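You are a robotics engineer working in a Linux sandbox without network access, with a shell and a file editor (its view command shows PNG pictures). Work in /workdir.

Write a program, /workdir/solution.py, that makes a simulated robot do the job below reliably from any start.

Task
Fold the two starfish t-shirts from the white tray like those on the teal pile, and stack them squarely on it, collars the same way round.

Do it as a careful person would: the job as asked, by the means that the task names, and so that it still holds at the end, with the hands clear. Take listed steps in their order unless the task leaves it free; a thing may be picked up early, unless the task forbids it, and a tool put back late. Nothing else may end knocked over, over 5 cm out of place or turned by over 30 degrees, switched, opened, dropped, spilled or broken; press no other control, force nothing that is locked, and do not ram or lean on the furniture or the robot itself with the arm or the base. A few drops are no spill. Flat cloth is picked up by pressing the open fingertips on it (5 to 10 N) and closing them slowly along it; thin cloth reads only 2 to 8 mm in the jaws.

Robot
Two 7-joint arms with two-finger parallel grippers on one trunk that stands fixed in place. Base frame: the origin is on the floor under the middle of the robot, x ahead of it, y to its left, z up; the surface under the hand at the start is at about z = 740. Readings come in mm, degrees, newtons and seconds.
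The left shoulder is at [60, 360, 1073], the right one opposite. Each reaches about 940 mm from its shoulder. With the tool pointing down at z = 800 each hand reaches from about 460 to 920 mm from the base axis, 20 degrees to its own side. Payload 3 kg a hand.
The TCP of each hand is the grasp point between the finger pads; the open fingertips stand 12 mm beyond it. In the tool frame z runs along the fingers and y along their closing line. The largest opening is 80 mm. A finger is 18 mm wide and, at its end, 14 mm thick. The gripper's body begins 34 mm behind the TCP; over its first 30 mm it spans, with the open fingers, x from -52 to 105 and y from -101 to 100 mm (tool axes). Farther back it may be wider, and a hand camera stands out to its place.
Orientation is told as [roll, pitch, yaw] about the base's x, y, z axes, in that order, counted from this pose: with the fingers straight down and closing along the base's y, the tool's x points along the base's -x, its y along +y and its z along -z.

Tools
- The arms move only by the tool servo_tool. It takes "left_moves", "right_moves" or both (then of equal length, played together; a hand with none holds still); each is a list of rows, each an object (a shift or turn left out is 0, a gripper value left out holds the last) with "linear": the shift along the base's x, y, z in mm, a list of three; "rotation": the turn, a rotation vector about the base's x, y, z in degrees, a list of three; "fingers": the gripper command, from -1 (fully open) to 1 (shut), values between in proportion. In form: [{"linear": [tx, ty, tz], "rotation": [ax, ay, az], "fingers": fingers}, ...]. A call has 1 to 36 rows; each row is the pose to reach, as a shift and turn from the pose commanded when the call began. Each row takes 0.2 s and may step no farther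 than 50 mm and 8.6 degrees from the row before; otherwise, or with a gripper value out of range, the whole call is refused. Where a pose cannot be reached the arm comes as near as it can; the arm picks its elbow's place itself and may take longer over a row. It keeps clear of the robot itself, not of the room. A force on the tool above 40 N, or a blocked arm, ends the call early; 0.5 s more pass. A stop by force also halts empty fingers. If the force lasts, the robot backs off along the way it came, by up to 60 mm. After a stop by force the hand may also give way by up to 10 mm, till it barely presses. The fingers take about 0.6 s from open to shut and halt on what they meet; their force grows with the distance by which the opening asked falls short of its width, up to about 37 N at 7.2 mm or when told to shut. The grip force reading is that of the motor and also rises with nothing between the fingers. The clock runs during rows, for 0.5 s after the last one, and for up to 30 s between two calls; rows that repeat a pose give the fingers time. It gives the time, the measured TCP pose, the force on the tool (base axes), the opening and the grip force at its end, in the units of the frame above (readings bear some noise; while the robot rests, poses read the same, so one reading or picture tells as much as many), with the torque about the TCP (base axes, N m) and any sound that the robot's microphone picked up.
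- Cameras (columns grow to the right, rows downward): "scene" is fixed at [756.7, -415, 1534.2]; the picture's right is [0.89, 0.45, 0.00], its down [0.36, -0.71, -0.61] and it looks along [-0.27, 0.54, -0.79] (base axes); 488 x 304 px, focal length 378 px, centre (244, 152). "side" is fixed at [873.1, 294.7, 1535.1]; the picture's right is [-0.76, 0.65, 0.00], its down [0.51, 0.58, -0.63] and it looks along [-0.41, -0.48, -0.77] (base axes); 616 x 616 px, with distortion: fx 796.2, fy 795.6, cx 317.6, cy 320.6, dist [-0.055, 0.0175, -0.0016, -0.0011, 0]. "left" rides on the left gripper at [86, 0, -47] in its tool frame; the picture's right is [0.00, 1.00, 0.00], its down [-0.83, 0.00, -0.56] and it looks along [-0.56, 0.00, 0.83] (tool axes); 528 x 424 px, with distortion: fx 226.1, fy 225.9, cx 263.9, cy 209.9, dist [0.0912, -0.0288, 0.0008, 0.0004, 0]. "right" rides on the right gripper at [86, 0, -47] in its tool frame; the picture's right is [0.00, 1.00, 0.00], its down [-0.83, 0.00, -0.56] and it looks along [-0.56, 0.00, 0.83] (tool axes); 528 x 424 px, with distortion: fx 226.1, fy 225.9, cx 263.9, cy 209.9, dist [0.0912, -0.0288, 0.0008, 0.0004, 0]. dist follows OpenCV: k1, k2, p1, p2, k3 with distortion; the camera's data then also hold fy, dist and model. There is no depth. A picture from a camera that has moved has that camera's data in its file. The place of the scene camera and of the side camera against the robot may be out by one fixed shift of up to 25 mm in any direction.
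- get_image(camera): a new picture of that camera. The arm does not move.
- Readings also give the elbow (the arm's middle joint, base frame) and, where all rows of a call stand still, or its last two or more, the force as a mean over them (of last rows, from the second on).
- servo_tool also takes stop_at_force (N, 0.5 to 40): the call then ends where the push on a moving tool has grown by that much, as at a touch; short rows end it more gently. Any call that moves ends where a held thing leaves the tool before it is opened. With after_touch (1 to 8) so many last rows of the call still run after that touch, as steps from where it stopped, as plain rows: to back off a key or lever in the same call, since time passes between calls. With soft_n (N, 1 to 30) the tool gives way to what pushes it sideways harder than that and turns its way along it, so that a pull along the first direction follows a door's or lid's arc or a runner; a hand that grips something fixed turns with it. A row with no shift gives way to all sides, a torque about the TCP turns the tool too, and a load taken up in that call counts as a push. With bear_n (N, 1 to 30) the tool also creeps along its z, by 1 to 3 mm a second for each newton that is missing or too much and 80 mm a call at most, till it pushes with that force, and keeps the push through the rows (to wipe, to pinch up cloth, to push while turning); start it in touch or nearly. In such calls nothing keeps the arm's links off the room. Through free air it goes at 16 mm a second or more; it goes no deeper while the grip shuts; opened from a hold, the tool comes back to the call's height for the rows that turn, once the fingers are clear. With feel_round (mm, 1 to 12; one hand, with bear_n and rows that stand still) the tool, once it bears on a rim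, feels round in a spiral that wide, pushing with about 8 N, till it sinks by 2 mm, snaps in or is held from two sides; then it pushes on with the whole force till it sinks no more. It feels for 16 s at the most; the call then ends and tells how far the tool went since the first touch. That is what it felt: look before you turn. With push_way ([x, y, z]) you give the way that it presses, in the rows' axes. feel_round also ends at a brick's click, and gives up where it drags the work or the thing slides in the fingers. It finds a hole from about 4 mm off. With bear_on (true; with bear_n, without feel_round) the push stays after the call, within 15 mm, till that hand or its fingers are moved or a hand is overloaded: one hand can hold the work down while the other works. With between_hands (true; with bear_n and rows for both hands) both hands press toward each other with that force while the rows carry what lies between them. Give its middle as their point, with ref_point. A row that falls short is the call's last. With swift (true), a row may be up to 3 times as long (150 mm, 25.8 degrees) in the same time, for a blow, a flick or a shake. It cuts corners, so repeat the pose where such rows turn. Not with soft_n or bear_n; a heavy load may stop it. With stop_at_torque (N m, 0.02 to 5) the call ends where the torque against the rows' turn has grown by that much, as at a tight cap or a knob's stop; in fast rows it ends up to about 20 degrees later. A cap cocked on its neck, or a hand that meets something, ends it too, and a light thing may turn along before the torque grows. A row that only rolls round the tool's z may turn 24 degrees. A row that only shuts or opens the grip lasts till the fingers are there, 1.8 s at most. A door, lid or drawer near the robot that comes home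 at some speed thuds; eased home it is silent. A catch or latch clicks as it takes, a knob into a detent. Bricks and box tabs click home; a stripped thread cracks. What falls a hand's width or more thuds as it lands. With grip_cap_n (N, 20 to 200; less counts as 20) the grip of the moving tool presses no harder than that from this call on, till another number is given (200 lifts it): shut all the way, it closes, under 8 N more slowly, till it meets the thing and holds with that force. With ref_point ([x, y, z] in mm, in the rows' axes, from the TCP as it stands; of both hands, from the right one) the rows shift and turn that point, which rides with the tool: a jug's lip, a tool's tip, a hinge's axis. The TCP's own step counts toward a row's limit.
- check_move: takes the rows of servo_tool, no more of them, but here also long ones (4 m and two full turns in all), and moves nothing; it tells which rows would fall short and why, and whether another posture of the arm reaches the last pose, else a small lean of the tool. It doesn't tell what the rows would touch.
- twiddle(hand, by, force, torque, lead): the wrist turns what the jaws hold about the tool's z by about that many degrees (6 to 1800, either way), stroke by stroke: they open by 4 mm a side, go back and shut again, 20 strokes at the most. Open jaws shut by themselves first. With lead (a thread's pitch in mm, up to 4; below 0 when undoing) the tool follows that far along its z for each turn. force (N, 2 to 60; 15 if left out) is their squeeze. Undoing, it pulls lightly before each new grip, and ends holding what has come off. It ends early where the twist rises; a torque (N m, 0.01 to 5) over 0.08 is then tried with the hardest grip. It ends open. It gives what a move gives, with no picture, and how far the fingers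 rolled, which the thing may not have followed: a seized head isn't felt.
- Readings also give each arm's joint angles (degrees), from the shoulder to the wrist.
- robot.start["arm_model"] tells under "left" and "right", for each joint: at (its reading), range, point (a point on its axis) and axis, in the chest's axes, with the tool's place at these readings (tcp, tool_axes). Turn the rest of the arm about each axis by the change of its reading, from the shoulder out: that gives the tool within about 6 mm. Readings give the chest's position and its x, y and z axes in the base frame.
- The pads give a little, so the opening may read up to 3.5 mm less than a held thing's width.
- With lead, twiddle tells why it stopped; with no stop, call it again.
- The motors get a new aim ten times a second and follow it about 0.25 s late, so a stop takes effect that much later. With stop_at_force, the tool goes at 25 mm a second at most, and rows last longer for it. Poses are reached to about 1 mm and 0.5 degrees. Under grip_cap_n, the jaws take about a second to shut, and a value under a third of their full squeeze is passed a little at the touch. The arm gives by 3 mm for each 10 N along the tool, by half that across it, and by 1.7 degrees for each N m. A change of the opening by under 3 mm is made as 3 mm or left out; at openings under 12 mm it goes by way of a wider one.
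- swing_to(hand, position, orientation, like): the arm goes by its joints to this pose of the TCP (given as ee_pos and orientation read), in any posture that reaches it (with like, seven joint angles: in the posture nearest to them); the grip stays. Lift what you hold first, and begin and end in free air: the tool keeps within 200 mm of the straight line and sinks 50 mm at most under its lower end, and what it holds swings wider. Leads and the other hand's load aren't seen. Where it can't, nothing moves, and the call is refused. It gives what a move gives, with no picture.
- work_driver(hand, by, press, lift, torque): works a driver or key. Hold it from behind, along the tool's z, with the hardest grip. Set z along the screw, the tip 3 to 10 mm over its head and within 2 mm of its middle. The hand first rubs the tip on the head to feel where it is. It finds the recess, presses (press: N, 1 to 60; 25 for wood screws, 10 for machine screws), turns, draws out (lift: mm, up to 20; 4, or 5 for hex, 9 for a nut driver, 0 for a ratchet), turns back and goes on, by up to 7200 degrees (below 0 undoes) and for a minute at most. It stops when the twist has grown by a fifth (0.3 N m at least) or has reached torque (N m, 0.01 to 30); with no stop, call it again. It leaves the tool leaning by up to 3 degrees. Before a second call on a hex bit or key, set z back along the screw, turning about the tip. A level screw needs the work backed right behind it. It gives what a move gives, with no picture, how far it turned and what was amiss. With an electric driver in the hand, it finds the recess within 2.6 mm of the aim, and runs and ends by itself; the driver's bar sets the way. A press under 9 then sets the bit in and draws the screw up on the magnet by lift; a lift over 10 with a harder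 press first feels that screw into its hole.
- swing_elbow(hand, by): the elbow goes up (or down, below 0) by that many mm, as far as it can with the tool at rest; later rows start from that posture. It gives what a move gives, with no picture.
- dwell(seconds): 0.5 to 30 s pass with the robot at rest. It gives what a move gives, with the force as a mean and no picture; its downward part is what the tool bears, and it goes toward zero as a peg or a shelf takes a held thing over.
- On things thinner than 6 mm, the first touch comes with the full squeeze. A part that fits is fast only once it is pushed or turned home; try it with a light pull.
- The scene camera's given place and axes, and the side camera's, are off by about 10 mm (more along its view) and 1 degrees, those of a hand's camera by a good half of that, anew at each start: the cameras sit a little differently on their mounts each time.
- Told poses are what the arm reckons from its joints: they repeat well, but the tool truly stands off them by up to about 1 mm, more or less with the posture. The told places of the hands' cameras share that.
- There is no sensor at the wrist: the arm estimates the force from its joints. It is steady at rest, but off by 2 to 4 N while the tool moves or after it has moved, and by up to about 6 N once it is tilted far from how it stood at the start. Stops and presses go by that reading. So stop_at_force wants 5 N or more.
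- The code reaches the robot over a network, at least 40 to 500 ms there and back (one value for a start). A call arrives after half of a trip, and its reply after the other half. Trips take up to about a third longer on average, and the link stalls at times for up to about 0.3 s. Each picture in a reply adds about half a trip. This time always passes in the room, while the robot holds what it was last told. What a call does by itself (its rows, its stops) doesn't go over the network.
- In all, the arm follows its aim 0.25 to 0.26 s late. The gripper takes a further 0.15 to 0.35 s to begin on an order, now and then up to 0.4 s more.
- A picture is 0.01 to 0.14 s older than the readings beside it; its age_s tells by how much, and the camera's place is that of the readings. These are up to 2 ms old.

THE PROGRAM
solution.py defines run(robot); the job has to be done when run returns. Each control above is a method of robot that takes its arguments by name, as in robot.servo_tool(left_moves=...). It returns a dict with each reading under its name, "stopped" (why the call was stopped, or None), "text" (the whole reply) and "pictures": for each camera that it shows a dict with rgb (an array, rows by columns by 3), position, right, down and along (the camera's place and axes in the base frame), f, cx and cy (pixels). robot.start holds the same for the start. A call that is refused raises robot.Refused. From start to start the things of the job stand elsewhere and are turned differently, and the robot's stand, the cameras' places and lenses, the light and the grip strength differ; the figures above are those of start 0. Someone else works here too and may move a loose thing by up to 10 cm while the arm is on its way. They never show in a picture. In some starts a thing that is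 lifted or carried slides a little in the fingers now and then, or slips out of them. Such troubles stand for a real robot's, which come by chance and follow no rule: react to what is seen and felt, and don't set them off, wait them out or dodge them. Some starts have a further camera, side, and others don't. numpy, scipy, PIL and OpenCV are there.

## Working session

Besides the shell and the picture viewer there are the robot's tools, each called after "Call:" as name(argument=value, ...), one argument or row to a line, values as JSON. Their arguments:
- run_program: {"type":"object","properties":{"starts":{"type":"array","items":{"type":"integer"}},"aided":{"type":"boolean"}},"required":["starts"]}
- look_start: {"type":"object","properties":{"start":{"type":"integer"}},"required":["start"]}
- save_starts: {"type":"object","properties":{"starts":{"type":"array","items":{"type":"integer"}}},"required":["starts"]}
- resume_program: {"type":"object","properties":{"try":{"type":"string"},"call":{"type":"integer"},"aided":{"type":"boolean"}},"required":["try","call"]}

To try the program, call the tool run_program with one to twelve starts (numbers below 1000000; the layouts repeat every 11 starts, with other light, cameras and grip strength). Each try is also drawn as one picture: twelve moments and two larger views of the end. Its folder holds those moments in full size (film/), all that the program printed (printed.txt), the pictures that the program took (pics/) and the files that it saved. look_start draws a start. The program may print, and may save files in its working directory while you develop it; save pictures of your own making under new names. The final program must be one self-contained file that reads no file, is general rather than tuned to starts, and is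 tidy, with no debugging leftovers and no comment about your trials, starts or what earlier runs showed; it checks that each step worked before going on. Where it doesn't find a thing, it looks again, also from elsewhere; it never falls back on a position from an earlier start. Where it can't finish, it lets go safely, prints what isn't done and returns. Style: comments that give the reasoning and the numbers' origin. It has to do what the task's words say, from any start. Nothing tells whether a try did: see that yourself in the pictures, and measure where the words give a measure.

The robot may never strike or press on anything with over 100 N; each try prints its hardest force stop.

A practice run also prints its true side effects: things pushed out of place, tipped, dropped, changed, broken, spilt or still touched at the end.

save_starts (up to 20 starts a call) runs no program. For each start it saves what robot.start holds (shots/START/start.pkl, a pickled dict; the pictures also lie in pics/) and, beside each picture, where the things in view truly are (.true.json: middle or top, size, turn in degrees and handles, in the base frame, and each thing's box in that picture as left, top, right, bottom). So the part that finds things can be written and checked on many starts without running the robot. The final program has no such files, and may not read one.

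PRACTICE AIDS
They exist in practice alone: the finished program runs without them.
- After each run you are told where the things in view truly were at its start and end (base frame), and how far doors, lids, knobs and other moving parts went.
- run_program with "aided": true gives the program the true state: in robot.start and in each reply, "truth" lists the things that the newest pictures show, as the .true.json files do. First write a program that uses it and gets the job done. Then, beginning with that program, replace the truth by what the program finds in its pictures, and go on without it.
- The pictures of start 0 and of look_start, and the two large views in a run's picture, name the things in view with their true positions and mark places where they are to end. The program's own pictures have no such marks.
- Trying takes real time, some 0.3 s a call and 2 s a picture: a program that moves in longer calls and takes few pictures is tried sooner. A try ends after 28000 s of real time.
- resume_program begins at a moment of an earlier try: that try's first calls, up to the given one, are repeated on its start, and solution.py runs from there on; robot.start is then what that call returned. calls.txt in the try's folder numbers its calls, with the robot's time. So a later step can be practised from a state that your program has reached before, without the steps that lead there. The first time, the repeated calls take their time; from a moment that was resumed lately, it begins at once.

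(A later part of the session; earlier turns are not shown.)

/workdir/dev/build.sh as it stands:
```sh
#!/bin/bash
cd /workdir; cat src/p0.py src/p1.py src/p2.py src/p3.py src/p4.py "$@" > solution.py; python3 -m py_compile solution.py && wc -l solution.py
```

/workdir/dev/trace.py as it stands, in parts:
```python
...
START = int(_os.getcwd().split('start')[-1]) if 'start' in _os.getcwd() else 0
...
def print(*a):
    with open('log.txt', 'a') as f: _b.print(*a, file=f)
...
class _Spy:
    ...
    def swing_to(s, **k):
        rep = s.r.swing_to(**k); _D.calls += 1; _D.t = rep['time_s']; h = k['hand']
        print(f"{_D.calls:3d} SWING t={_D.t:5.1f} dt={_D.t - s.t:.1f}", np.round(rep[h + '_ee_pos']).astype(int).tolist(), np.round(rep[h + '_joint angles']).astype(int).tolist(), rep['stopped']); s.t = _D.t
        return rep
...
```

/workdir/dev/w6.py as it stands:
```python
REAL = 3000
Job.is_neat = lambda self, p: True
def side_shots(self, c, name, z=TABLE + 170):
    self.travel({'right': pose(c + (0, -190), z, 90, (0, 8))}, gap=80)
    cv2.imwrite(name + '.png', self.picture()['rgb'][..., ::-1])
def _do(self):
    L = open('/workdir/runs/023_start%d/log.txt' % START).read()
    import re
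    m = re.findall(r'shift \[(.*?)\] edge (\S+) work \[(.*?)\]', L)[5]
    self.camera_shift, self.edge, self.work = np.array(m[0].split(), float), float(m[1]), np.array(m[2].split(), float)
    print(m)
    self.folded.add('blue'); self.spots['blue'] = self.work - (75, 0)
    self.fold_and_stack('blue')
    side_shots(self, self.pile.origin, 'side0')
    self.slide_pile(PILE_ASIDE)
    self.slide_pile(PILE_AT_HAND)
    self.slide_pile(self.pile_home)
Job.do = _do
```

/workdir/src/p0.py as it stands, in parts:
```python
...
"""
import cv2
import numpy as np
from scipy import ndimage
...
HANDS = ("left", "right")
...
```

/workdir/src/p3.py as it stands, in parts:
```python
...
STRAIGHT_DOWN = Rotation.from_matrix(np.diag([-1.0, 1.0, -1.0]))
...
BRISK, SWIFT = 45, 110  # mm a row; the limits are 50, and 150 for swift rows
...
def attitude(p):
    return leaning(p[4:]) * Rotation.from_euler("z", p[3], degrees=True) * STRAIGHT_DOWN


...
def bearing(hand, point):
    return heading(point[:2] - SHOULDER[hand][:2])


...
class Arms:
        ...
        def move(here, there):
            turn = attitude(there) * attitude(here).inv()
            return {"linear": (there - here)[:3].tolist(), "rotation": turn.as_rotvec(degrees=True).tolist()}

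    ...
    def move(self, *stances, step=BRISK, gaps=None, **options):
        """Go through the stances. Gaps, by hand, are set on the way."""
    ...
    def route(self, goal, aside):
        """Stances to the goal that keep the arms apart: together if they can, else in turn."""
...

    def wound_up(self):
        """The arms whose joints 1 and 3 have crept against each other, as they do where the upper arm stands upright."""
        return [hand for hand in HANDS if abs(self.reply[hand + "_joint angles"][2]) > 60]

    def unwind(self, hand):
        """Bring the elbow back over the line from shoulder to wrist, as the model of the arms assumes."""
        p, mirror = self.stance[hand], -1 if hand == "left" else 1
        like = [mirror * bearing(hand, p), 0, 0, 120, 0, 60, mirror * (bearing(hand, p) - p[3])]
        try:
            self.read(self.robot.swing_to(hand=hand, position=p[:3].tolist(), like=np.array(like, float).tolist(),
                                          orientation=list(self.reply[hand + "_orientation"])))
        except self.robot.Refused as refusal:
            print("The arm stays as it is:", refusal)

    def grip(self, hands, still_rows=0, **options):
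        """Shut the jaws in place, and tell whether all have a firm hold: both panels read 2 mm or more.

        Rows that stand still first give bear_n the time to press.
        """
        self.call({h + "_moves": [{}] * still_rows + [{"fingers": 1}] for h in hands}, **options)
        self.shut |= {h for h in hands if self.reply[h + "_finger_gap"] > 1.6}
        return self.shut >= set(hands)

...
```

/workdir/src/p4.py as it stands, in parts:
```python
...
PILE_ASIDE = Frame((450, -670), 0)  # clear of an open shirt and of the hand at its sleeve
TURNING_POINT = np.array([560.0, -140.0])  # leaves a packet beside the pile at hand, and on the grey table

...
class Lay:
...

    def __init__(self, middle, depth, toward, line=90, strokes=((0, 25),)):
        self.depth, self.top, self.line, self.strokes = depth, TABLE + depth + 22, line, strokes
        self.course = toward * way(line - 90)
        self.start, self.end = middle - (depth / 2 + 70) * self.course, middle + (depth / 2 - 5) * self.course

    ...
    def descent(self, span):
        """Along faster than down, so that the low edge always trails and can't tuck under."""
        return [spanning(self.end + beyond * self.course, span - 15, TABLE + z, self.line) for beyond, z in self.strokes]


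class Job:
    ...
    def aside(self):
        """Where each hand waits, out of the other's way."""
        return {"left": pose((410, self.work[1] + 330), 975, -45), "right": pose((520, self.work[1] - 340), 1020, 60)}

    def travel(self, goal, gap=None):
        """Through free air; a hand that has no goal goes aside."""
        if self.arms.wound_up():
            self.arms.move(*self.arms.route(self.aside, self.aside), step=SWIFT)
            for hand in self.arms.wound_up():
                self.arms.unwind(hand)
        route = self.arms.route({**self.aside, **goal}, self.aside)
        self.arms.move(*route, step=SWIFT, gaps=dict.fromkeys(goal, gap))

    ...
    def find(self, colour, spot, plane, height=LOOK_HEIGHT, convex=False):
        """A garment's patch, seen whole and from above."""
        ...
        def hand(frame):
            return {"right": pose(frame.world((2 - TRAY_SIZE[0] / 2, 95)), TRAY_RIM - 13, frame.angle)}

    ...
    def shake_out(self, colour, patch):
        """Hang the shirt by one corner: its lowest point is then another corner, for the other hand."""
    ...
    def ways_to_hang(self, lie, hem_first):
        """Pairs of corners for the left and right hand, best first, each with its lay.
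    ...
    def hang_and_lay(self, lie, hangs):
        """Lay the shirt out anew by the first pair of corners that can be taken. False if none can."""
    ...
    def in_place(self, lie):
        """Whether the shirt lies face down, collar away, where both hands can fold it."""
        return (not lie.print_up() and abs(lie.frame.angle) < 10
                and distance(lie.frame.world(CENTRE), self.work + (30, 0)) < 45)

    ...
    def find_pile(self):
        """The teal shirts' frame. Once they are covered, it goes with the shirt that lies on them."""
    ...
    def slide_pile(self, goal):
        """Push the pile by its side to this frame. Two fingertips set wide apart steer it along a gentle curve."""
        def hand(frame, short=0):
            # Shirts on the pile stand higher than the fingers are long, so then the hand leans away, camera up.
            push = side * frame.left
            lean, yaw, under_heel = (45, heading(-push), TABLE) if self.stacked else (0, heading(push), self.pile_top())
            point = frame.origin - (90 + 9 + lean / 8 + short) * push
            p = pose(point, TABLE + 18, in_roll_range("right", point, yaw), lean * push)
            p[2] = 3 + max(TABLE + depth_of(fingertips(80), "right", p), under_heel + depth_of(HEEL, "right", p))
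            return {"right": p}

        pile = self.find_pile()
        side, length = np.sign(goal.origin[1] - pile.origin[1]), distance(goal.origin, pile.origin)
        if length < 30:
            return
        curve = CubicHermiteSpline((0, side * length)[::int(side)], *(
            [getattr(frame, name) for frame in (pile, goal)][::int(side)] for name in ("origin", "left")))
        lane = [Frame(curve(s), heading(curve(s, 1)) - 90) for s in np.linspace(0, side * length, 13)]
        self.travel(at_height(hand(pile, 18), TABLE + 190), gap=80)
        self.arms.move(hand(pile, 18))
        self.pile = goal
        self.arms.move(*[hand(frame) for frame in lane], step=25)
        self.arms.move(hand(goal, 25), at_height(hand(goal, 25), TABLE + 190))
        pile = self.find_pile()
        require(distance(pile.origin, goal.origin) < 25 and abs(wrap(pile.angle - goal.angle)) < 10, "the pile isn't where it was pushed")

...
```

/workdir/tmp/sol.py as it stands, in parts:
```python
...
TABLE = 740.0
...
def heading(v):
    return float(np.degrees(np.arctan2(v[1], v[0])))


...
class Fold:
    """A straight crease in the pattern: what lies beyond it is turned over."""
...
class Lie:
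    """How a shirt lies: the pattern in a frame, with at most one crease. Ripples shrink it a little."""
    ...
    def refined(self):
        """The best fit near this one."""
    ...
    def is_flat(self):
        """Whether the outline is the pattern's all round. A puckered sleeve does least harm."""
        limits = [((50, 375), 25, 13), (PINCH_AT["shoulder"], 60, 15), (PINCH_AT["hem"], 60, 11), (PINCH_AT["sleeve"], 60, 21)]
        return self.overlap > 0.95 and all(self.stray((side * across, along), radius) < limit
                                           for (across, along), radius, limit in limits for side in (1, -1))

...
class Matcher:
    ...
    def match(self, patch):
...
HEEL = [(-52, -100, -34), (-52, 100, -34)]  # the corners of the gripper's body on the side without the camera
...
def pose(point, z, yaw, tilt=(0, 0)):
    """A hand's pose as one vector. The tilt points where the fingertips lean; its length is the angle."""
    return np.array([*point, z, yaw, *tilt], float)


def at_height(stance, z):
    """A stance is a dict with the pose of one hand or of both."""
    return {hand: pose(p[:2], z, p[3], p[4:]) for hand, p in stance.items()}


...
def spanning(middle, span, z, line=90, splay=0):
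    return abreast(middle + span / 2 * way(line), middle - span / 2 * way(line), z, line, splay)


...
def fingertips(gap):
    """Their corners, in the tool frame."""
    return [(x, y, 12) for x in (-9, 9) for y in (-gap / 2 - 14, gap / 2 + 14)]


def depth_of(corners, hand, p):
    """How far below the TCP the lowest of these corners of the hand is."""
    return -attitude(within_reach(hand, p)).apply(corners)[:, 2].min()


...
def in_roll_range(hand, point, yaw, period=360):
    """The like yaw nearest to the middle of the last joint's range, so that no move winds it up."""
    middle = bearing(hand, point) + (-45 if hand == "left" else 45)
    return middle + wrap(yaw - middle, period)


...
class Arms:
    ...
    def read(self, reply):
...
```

View /workdir/tmp/a.png

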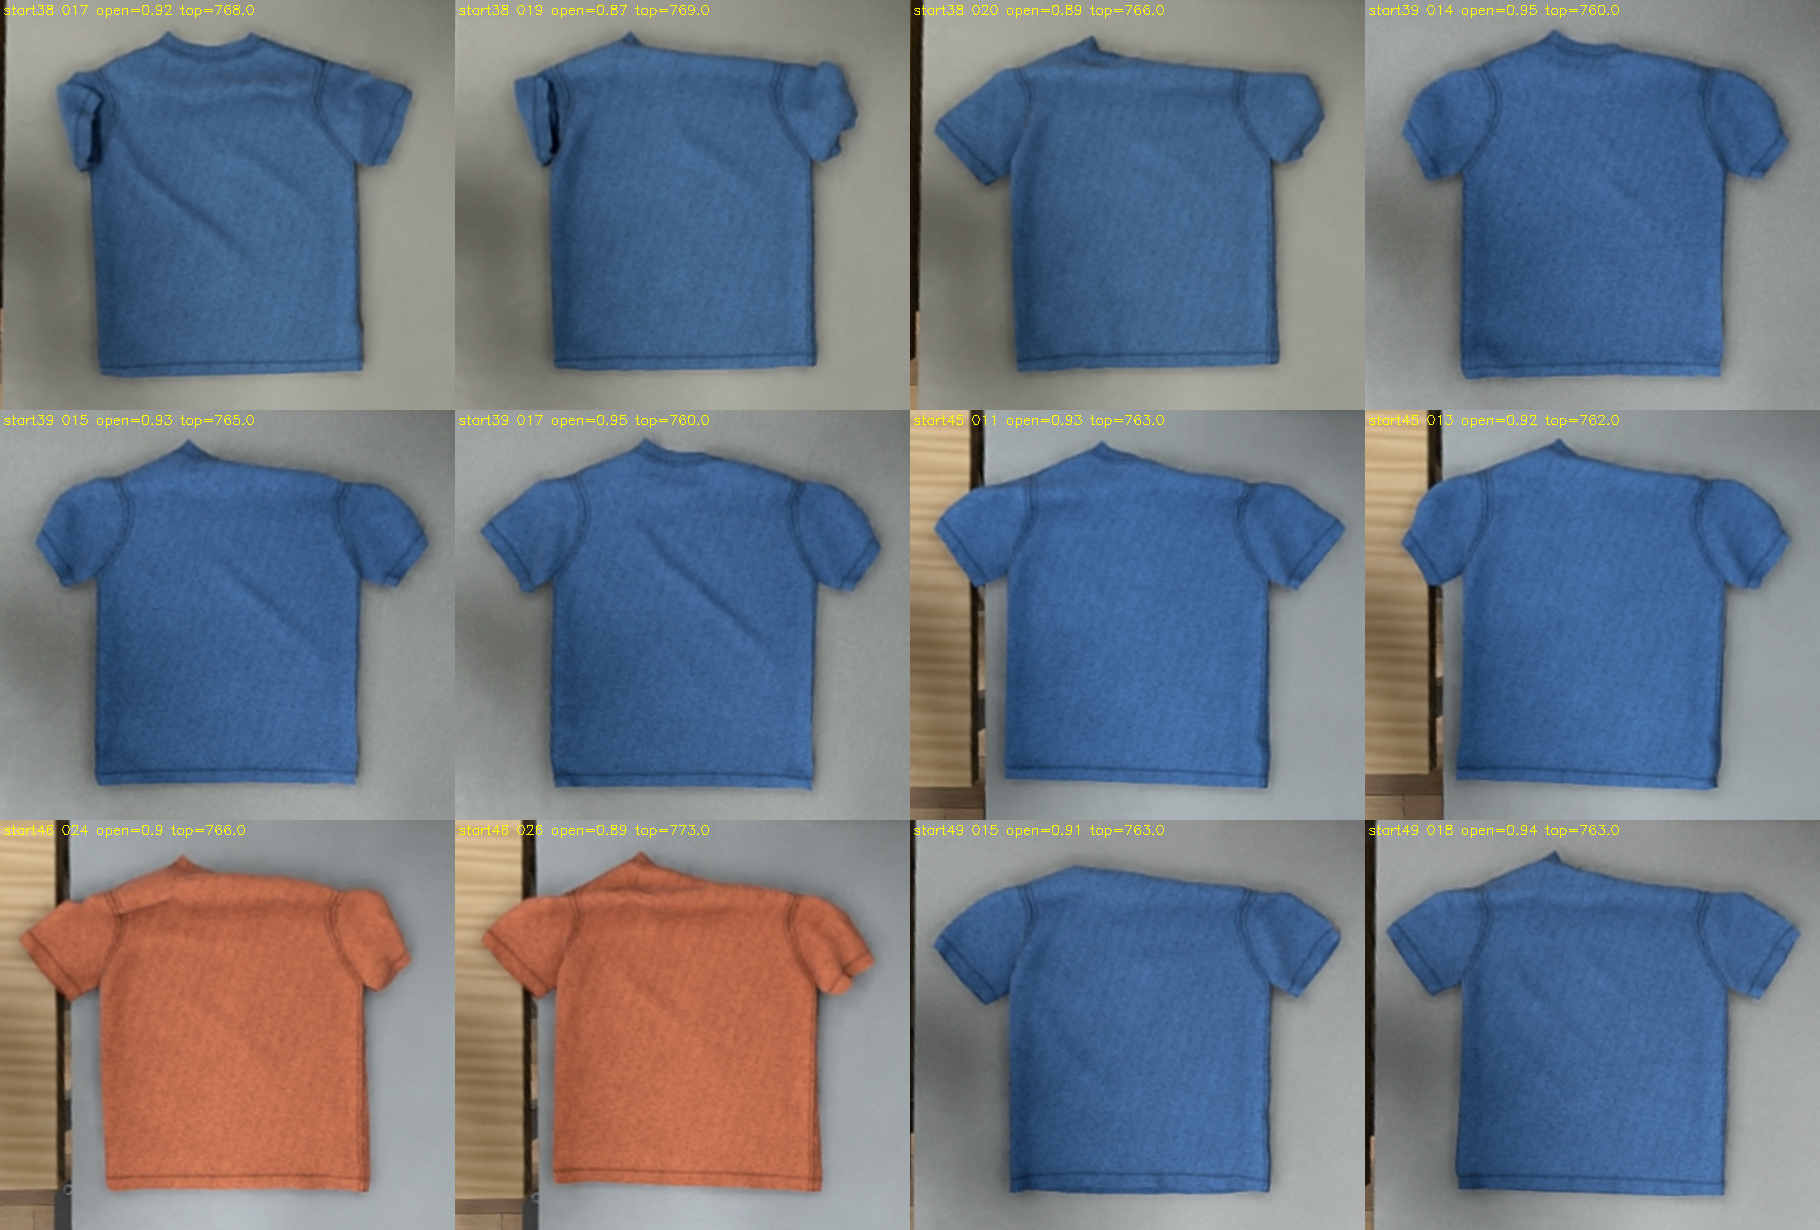

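```bash
cd /workdir; python3 - <<'E'
s=open('src/p4.py').read()
old=s[s.index("        def hand(frame, short=0):\n            # Shirts on the pile"):s.index("        pile = self.find_pile()\n        side, length")]
new='''        def hand(frame, short=0):
            # Shirts on the pile stand higher than the fingers are long, so then the hand leans away from them.
            # Leaning by over 30 degrees, the fingertips would ride up on the lowest shirt and jam it.
            push, lean = side * frame.left, 25 if self.stacked else 0
            point = frame.origin - (90 + 9 + lean / 6 + short) * push
            p = pose(point, TABLE + 18, in_roll_range("right", point, heading(push)), lean * push)
            p[2] = 2.5 + max(TABLE + depth_of(fingertips(80), "right", p), TABLE + 40 + depth_of(HEEL, "right", p))
            return {"right": p}

'''
s=s.replace(old,new)
s=s.replace("TURNING_POINT = np.array([560.0, -140.0])","TURNING_POINT = np.array([560.0, -134.0])")
open('src/p4.py','w').write(s)
E
cat >> dev/w6.py <<'E'
E
dev/build.sh dev/trace.py dev/w6.py
```

```text
1304 solution.py
```

Call:
resume_program(
  try="023_start44",
  call=99,
  aided=true,
)

```text
start 44: the program ran to its end; ended at 254 s after 13 calls; force stops 0; side effects: none; picture: runs/029_start44/film.png
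truly, at the start (base frame, mm): orange t-shirt middle [366.0, -182.0, 780.0], its own corners (two of the hem, then the upper outer ends) [[451.0, -178.0, 751.0], [374.0, -150.0, 746.0], [308.0, -102.0, 747.0], [383.0, -265.0, 751.0]], the middle of its top edge [281.0, -203.0, 755.0], 19% lying open; blue t-shirt middle [805.0, -101.0, 770.0], its own corners (two of the hem, then the upper outer ends) [[844.0, -67.0, 742.0], [849.0, -128.0, 741.0], [840.0, -174.0, 741.0], [767.0, -81.0, 741.0]], the middle of its top edge [834.0, -152.0, 768.0], 20% lying open; t-shirt tray middle [452.0, -193.0, 762.0], turned -102.0 degrees; blue gift tray middle [608.0, 340.0, 755.0], turned -90.0 degrees
truly, at the end (base frame, mm): orange t-shirt middle [876.0, -340.0, 776.0], its own corners (two of the hem, then the upper outer ends) [[901.0, -428.0, 750.0], [914.0, -345.0, 746.0], [942.0, -262.0, 748.0], [800.0, -379.0, 750.0]], the middle of its top edge [839.0, -264.0, 754.0], 19% lying open; blue t-shirt middle [503.0, -162.0, 753.0], its own corners (two of the hem, then the upper outer ends) [[559.0, -119.0, 751.0], [584.0, -163.0, 748.0], [516.0, -141.0, 759.0], [515.0, -170.0, 752.0]], the middle of its top edge [556.0, -136.0, 764.0], 25% lying open
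end 254.3 182
```

```bash
cd /workdir; cut -c1-250 runs/029_start44/log.txt | sed 's/|l [^|]*//'
```

```text
('-5.6 -0.7 -6.8', '43.0', ' 510. -202.')
  1 find_packet/find             n= 4 t=221.9 dt=1.8 real=9 |r [520, -542, 1021] F=[0, -2, 0] g=38.1 J=[-90, -14, 66, 132, 16, 55, -94]
  2 SWING t=225.0 dt=3.1 [520, -541, 1021] [-23, -6, 1, 133, 0, 53, -82] None
  3 find_packet/find             n= 4 t=226.7 dt=1.7 real=2 |r [496, -201, 991] F=[0, -3, 0] g=80.0 J=[-5, 4, 23, 124, 5, 74, 16]
  VIEW 1 blue area=30 at [ 427. -205.] cut=False open=0.25 top=795.0
  PACKET at [ 424. -207.] ang=-179.4 178x177 fill=0.949 over=1 printed=True
  5 fold_and_stack/turn_round    n= 5 t=229.2 dt=2.5 real=3 |r [504, -206, 855] F=[1, -2, 0] g=44.0 J=[-9, 15, 26, 135, -5, 43, -70]
  6 _pi/pinch                    n= 2 t=230.5 dt=1.3 real=5 |r [502, -207, 775] F=[0, -2, -1] g=44.0 J=[-5, 27, 22, 134, -12, 33, -65]
  7 _pi/pinch                    n= 7 t=237.5 dt=7.0 real=54 |r [499, -206, 756] F=[1, -2, 6] g=5.7 J=[-4, 30, 20, 134, -14, 30, -64]
  8 fold_and_stack/turn_round    n=35 t=245.2 dt=7.7 real=58 |r [436, -179, 762] F=[0, -1, 1] g=3.5 J=[19, 27, 19, 148, 66, -13, 38]
  9 turn_round/put_down          n= 1 t=248.1 dt=2.9 real=19 |r [437, -179, 761] F=[0, 0, 1] g=45.2 J=[18, 27, 20, 148, 66, -13, 38]
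 10 turn_round/put_down          n= 4 t=250.2 dt=2.1 real=9 |r [408, -190, 882] F=[-1, 0, 0] g=45.2 J=[-26, 19, 64, 139, 133, -28, -33]
 11 find_packet/find             n= 7 t=252.2 dt=2.0 real=2 |r [440, -290, 922] F=[0, 0, 0] g=45.2 J=[-38, 12, 53, 132, 163, -33, -120]
     >> ['right hand out of reach, approached as far as the arm can: row 3 (row 3: joint 5, 6 at its end (1 is at the shoulder); short by 56.0 mm and 19.0 degrees)']
 12 run/let_go                   n= 1 t=253.4 dt=1.2 real=1 |r [440, -290, 922] F=[0, 0, 0] g=40.1 J=[-38, 12, 53, 132, 163, -33, -120]
 13 run/let_go                   n= 1 t=254.3 dt=0.9 real=1 |r [440, -290, 922] F=[0, 0, 0] g=40.1 J=[-38, 12, 53, 132, 163, -33, -120]
Not done: a hand fell short of its aim
```

```bash
cd /workdir; python3 - <<'E'
s=open('src/p3.py').read()
old=s[s.index("    def wound_up(self):"):s.index("    def grip(self, hands,")]
new='''    def wound_up(self):
        """Where two joints come into line, they creep against each other: 1 and 3, or 5 and 7."""
        angles = {hand: np.abs(self.reply[hand + "_joint angles"]) for hand in HANDS}
        return [hand for hand in HANDS if angles[hand][2] > 60 or angles[hand][4] > 90]

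    def unwind(self, hand, p):
        """Go to this pose in the plain posture, elbow up, that the model of the arms assumes."""
        mirror = -1 if hand == "left" else 1
        like = mirror * np.array([bearing(hand, p), 0, 0, 0, 0, 0, bearing(hand, p) - p[3]]) + (0, 0, 0, 120, 0, 60, 0)
        orientation = (attitude(p) * STRAIGHT_DOWN.inv()).as_euler("xyz", degrees=True)
        try:
            self.read(self.robot.swing_to(hand=hand, position=p[:3].tolist(), orientation=orientation.tolist(), like=like.tolist()))
        except self.robot.Refused as refusal:
            print("The arm stays as it is:", refusal)

'''
s=s.replace(old,new)
open('src/p3.py','w').write(s)
s=open('src/p4.py').read()
old=s[s.index("        if self.arms.wound_up():"):s.index("        route = self.arms.route({**self.aside, **goal}")]
new='''        wound_up = self.arms.wound_up()
        if wound_up:
            with suppress(Setback):  # a wound-up arm may not get all the way
                self.arms.move(*self.arms.route(self.aside, self.aside), step=SWIFT)
            for hand in wound_up:
                self.arms.unwind(hand, self.aside[hand])
'''
s=s.replace(old,new)
open('src/p4.py','w').write(s)
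s=open('src/p0.py').read()
s=s.replace('import cv2\n','from contextlib import suppress\n\nimport cv2\n',1)
open('src/p0.py','w').write(s)
E
dev/build.sh dev/trace.py dev/w6.py
```

```text
1309 solution.py
```

Call:
resume_program(
  try="023_start44",
  call=99,
  aided=true,
)

```text
start 44: the program ran to its end; ended at 350 s after 63 calls; force stops 1, the hardest at 40 N; side effects: tee pile was pushed out of place; picture: runs/030_start44/film.png
truly, at the start (base frame, mm): orange t-shirt middle [366.0, -182.0, 780.0], its own corners (two of the hem, then the upper outer ends) [[451.0, -178.0, 751.0], [374.0, -150.0, 746.0], [308.0, -102.0, 747.0], [383.0, -265.0, 751.0]], the middle of its top edge [281.0, -203.0, 755.0], 19% lying open; blue t-shirt middle [805.0, -101.0, 770.0], its own corners (two of the hem, then the upper outer ends) [[844.0, -67.0, 742.0], [849.0, -128.0, 741.0], [840.0, -174.0, 741.0], [767.0, -81.0, 741.0]], the middle of its top edge [834.0, -152.0, 768.0], 20% lying open; t-shirt tray middle [452.0, -193.0, 762.0], turned -102.0 degrees; blue gift tray middle [608.0, 340.0, 755.0], turned -90.0 degrees
truly, at the end (base frame, mm): orange t-shirt middle [876.0, -340.0, 776.0], its own corners (two of the hem, then the upper outer ends) [[901.0, -428.0, 750.0], [914.0, -345.0, 746.0], [942.0, -262.0, 748.0], [800.0, -379.0, 750.0]], the middle of its top edge [839.0, -264.0, 754.0], 19% lying open; blue t-shirt middle [442.0, -671.0, 793.0], its own corners (two of the hem, then the upper outer ends) [[504.0, -649.0, 795.0], [528.0, -708.0, 791.0], [474.0, -663.0, 799.0], [456.0, -674.0, 793.0]], the middle of its top edge [538.0, -661.0, 783.0], 29% lying open; folded teal t-shirt middle [452.0, -665.0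, 770.0], turned -89.0 degrees; folded teal t-shirt middle [453.0, -668.0, 750.0], turned -89.0 degrees
end 349.6 643
```

```bash
cd /workdir; cut -c1-250 runs/030_start44/log.txt | sed 's/|l [^|]*//' | tail -62 | grep -v VIEW | cut -c1-190
```

```text
 32 lay_on_pile/put_down         n= 3 t=296.7 dt=1.5 real=14 |r [349, -445, 905] F=[0, -1, -2] g=40.0 J=[-57, -26, 40, 166, 40, 49, -144]
 33 find_packet/find             n= 5 t=298.5 dt=1.8 real=3 |r [513, -374, 1030] F=[0, -3, -2] g=80.0 J=[-97, -36, 85, 121, 28, 88, -26]
  T blue t-shirt [441.0, -376.0, 793.0] [[503.0, -354.0, 798.0], [527.0, -414.0, 791.0], [474.0, -368.0, 800.0], [456.0, -380.0, 793.0]] [535.0, -365.0, 785.0] 814.0
  T teal [451.0, -372.0, 770.0] -88.0
  T teal [453.0, -375.0, 750.0] -88.0
  PACKET at [ 447. -376.] ang=0.6 186x195 fill=0.956 over=2 printed=True
 35 _do/side_shots               n= 4 t=300.6 dt=2.1 real=2 |r [520, -541, 1020] F=[-1, -1, 0] g=80.0 J=[-92, -15, 68, 132, 17, 55, -96]
 36 SWING t=303.5 dt=2.9 [520, -542, 1020] [-20, -5, -1, 133, 0, 53, -82] None
 37 _do/side_shots               n= 2 t=304.7 dt=1.2 real=1 |r [451, -563, 910] F=[0, -1, 0] g=80.0 J=[-22, 0, -7, 146, 11, 39, -128]
  T blue t-shirt [441.0, -376.0, 793.0] [[503.0, -354.0, 798.0], [527.0, -414.0, 791.0], [474.0, -368.0, 800.0], [456.0, -380.0, 793.0]] [535.0, -365.0, 785.0] 814.0
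  T teal [451.0, -372.0, 770.0] -88.0
  T teal [453.0, -375.0, 750.0] -88.0
 39 find_packet/find             n= 5 t=306.9 dt=2.2 real=3 |r [512, -374, 1031] F=[0, -4, -2] g=80.0 J=[-11, -1, 10, 123, -1, 80, -1]
  T blue t-shirt [441.0, -376.0, 793.0] [[503.0, -354.0, 798.0], [527.0, -414.0, 791.0], [474.0, -368.0, 800.0], [456.0, -380.0, 793.0]] [535.0, -365.0, 785.0] 814.0
  T teal [451.0, -372.0, 770.0] -88.0
  T teal [453.0, -375.0, 750.0] -88.0
  PACKET at [ 450. -376.] ang=0.7 188x190 fill=0.962 over=2 printed=True
 41 _do/slide_pile               n= 5 t=309.7 dt=2.8 real=3 |r [450, -252, 930] F=[1, -2, 1] g=80.0 J=[-46, -17, 70, 149, -10, 46, 117]
 42 _do/slide_pile               n= 4 t=311.3 dt=1.6 real=3 |r [449, -252, 758] F=[1, -1, 3] g=80.0 J=[-96, -41, 130, 146, 26, 23, 100]
 43 _do/slide_pile               n=13 t=314.6 dt=3.3 real=47 |r [450, -567, 757] F=[0, 0, 1] g=80.0 J=[-150, -39, 139, 149, 21, -2, 66]
 44 _do/slide_pile               n= 5 t=316.5 dt=1.9 real=6 |r [451, -541, 930] F=[0, -1, -1] g=80.0 J=[-93, -32, 81, 155, 17, 26, 62]
 45 find_packet/find             n= 8 t=318.9 dt=2.4 real=3 |r [519, -543, 1019] F=[0, -2, 0] g=80.0 J=[-62, -7, 40, 133, 6, 52, -87]
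 46 SWING t=321.0 dt=2.1 [520, -542, 1020] [-22, -5, 1, 133, 0, 53, -82] None
 47 find_packet/find             n= 4 t=322.7 dt=1.7 real=2 |r [512, -670, 1031] F=[1, -1, -2] g=80.0 J=[-26, 13, -5, 105, -10, 81, -28]
  T blue t-shirt [445.0, -667.0, 793.0] [[509.0, -650.0, 797.0], [528.0, -710.0, 791.0], [478.0, -661.0, 799.0], [459.0, -671.0, 793.0]] [541.0, -663.0, 784.0] 813.0
  T teal [455.0, -664.0, 770.0] -92.0
  T teal [456.0, -670.0, 750.0] -93.0
  PACKET at [ 453. -668.] ang=-3.3 189x191 fill=0.962 over=2 printed=True
 49 find_packet/find             n= 1 t=324.3 dt=1.6 real=1 |r [520, -666, 1031] F=[0, -3, -2] g=80.0 J=[-25, 14, -5, 104, -10, 81, -27]
  T blue t-shirt [445.0, -667.0, 793.0] [[509.0, -650.0, 797.0], [528.0, -710.0, 791.0], [478.0, -661.0, 799.0], [459.0, -671.0, 793.0]] [541.0, -663.0, 784.0] 813.0
  T teal [455.0, -664.0, 770.0] -92.0
  T teal [456.0, -670.0, 750.0] -93.0
  PACKET at [ 452. -668.] ang=-3.4 189x192 fill=0.960 over=3 printed=True
 51 _do/slide_pile               n= 5 t=327.2 dt=2.9 real=3 |r [452, -787, 930] F=[0, -1, 0] g=80.0 J=[-53, 25, 1, 103, 16, 72, -148]
 52 _do/slide_pile               n= 4 t=328.8 dt=1.6 real=4 |r [453, -788, 758] F=[-2, -1, 0] g=80.0 J=[-54, 44, 2, 101, 17, 56, -152]
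 53 _do/slide_pile               n=13 t=332.1 dt=3.3 real=44 |r [450, -475, 756] F=[-1, -4, -2] g=80.0 J=[-41, 25, 19, 144, 34, 27, -146]
 54 _do/slide_pile               n= 5 t=333.9 dt=1.8 real=6 |r [449, -500, 930] F=[0, -2, -3] g=80.0 J=[-43, -3, 16, 144, 28, 55, -137]
 55 find_packet/find             n= 5 t=336.6 dt=2.7 real=3 |r [513, -372, 1031] F=[0, -3, -2] g=80.0 J=[-35, -1, 33, 123, 0, 80, -2]
  T blue t-shirt [430.0, -377.0, 793.0] [[493.0, -355.0, 797.0], [516.0, -415.0, 791.0], [463.0, -369.0, 799.0], [445.0, -380.0, 793.0]] [525.0, -366.0, 783.0] 812.0
  T teal [440.0, -373.0, 770.0] -88.0
  T teal [440.0, -374.0, 750.0] -87.0
  PACKET at [ 439. -377.] ang=0.5 188x192 fill=0.964 over=1 printed=True
 57 find_packet/find             n= 1 t=338.0 dt=1.4 real=1 |r [505, -375, 1031] F=[0, -2, -1] g=80.0 J=[-35, -2, 33, 124, 0, 80, -2]
  T blue t-shirt [430.0, -377.0, 793.0] [[493.0, -355.0, 797.0], [516.0, -415.0, 791.0], [463.0, -369.0, 799.0], [445.0, -380.0, 793.0]] [525.0, -366.0, 783.0] 812.0
  T teal [440.0, -373.0, 770.0] -88.0
  T teal [440.0, -374.0, 750.0] -87.0
  PACKET at [ 437. -377.] ang=0.1 188x196 fill=0.951 over=1 printed=True
 59 _do/slide_pile               n= 5 t=340.4 dt=2.4 real=2 |r [438, -255, 929] F=[1, -2, 1] g=80.0 J=[-49, -27, 76, 151, 4, 46, 109]
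 60 _do/slide_pile               n= 4 t=341.9 dt=1.5 real=2 |r [437, -252, 758] F=[1, -1, 1] g=80.0 J=[-93, -41, 129, 147, 29, 24, 99]
 61 _do/slide_pile               n=25 t=346.8 dt=4.9 real=44 |r [441, -565, 757] F=[1, -2, 1] g=80.0 J=[-117, -72, 120, 142, 96, 33, 14]
     >> ['stops so far: 1, the hardest at 40 N', 'stopped in row 17 (right hand): the force on the tool passed its limit at 40 N (the readings are from after the stop); the commanded pose is
 62 run/let_go                   n= 1 t=348.1 dt=1.3 real=4 |r [441, -565, 757] F=[1, -2, 1] g=40.0 J=[-117, -72, 120, 142, 96, 33, 14]
     >> ['stops so far: 1, the hardest at 40 N']
 63 run/let_go                   n= 4 t=349.6 dt=1.5 real=9 |r [441, -565, 911] F=[1, -2, 0] g=40.0 J=[-102, -66, 93, 151, 71, 44, 22]
     >> ['stops so far: 1, the hardest at 40 N']
Not done: stopped in row 17 (right hand): the force on the tool passed its limit at 40 N (the readings are from after the stop); the commanded pose is now the measured one
```

```bash
cd /workdir; python3 - <<'E'
s=open('src/p4.py').read()
s=s.replace('''in_roll_range("right", point, heading(push)), lean * push)''','''frame.angle + 90, lean * push)''')
s=s.replace('''        self.arms.move(hand(goal, 25), at_height(hand(goal, 25), TABLE + 190))
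''','''        self.arms.move(at_height(hand(goal, 15), TABLE + 40), at_height(hand(goal, 25), TABLE + 190))
''')
s=s.replace("strokes=((0, 25),)):","strokes=((0, 25, 0),)):")
s=s.replace('''        return [spanning(self.end + beyond * self.course, span - 15, TABLE + z, self.line) for beyond, z in self.strokes]
''','''        stances = [spanning(self.end + beyond * self.course, span - 15, TABLE + z, self.line) for beyond, z, _ in self.strokes]
        for stance, (_, _, lean) in zip(stances, self.strokes):
            for p in stance.values():
                p[4:] += lean * self.course
        return stances
''')
open('src/p4.py','w').write(s)
E
cat > dev/w8.py <<'E'
LIMIT, REAL = 400, 3300
VARIANTS = {
 'lean': ((0, 26, 22),),
 'back1': ((10, 62, 0), (-35, 20, 0), (10, 20, 0)),
 'back2': ((15, 28, 0), (-55, 18, 0), (10, 18, 0)),
 'leanback': ((15, 45, 22), (-45, 24, 22), (8, 24, 22)),
 'lowlean': ((10, 30, 0), (-50, 24, 22), (5, 24, 22)),
}
class _E: k = START; flat = False
_sl = Job.stretch_and_lay
def _s2(self, lay, longest):
    if lay.depth == 335:
        name = list(VARIANTS)[_E.k % len(VARIANTS)]; _E.k += 1
        lay.strokes = VARIANTS[name]; print('  VARIANT', name)
    return _sl(self, lay, longest)
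Job.stretch_and_lay = _s2
def _spread(self, colour, spot):
    n = 0
    for _ in range(30):
        patch, spot = self.find(colour, spot, TABLE + 5), self.work
        lie = self.matcher.match(patch)
        flat = Lie(patch, lie.frame, Fold()).refined()
        good = self.in_place(flat) and flat.is_flat()
        n = n + 1 if good else 0
        if not (lie.overlap > 0.86 and self.hang_and_lay(lie, self.ways_to_hang(lie, n == 2))):
            self.shake_out(colour, patch)
Job.spread = _spread
E
dev/build.sh dev/trace.py dev/w8.py
```

```text
1322 solution.py
```

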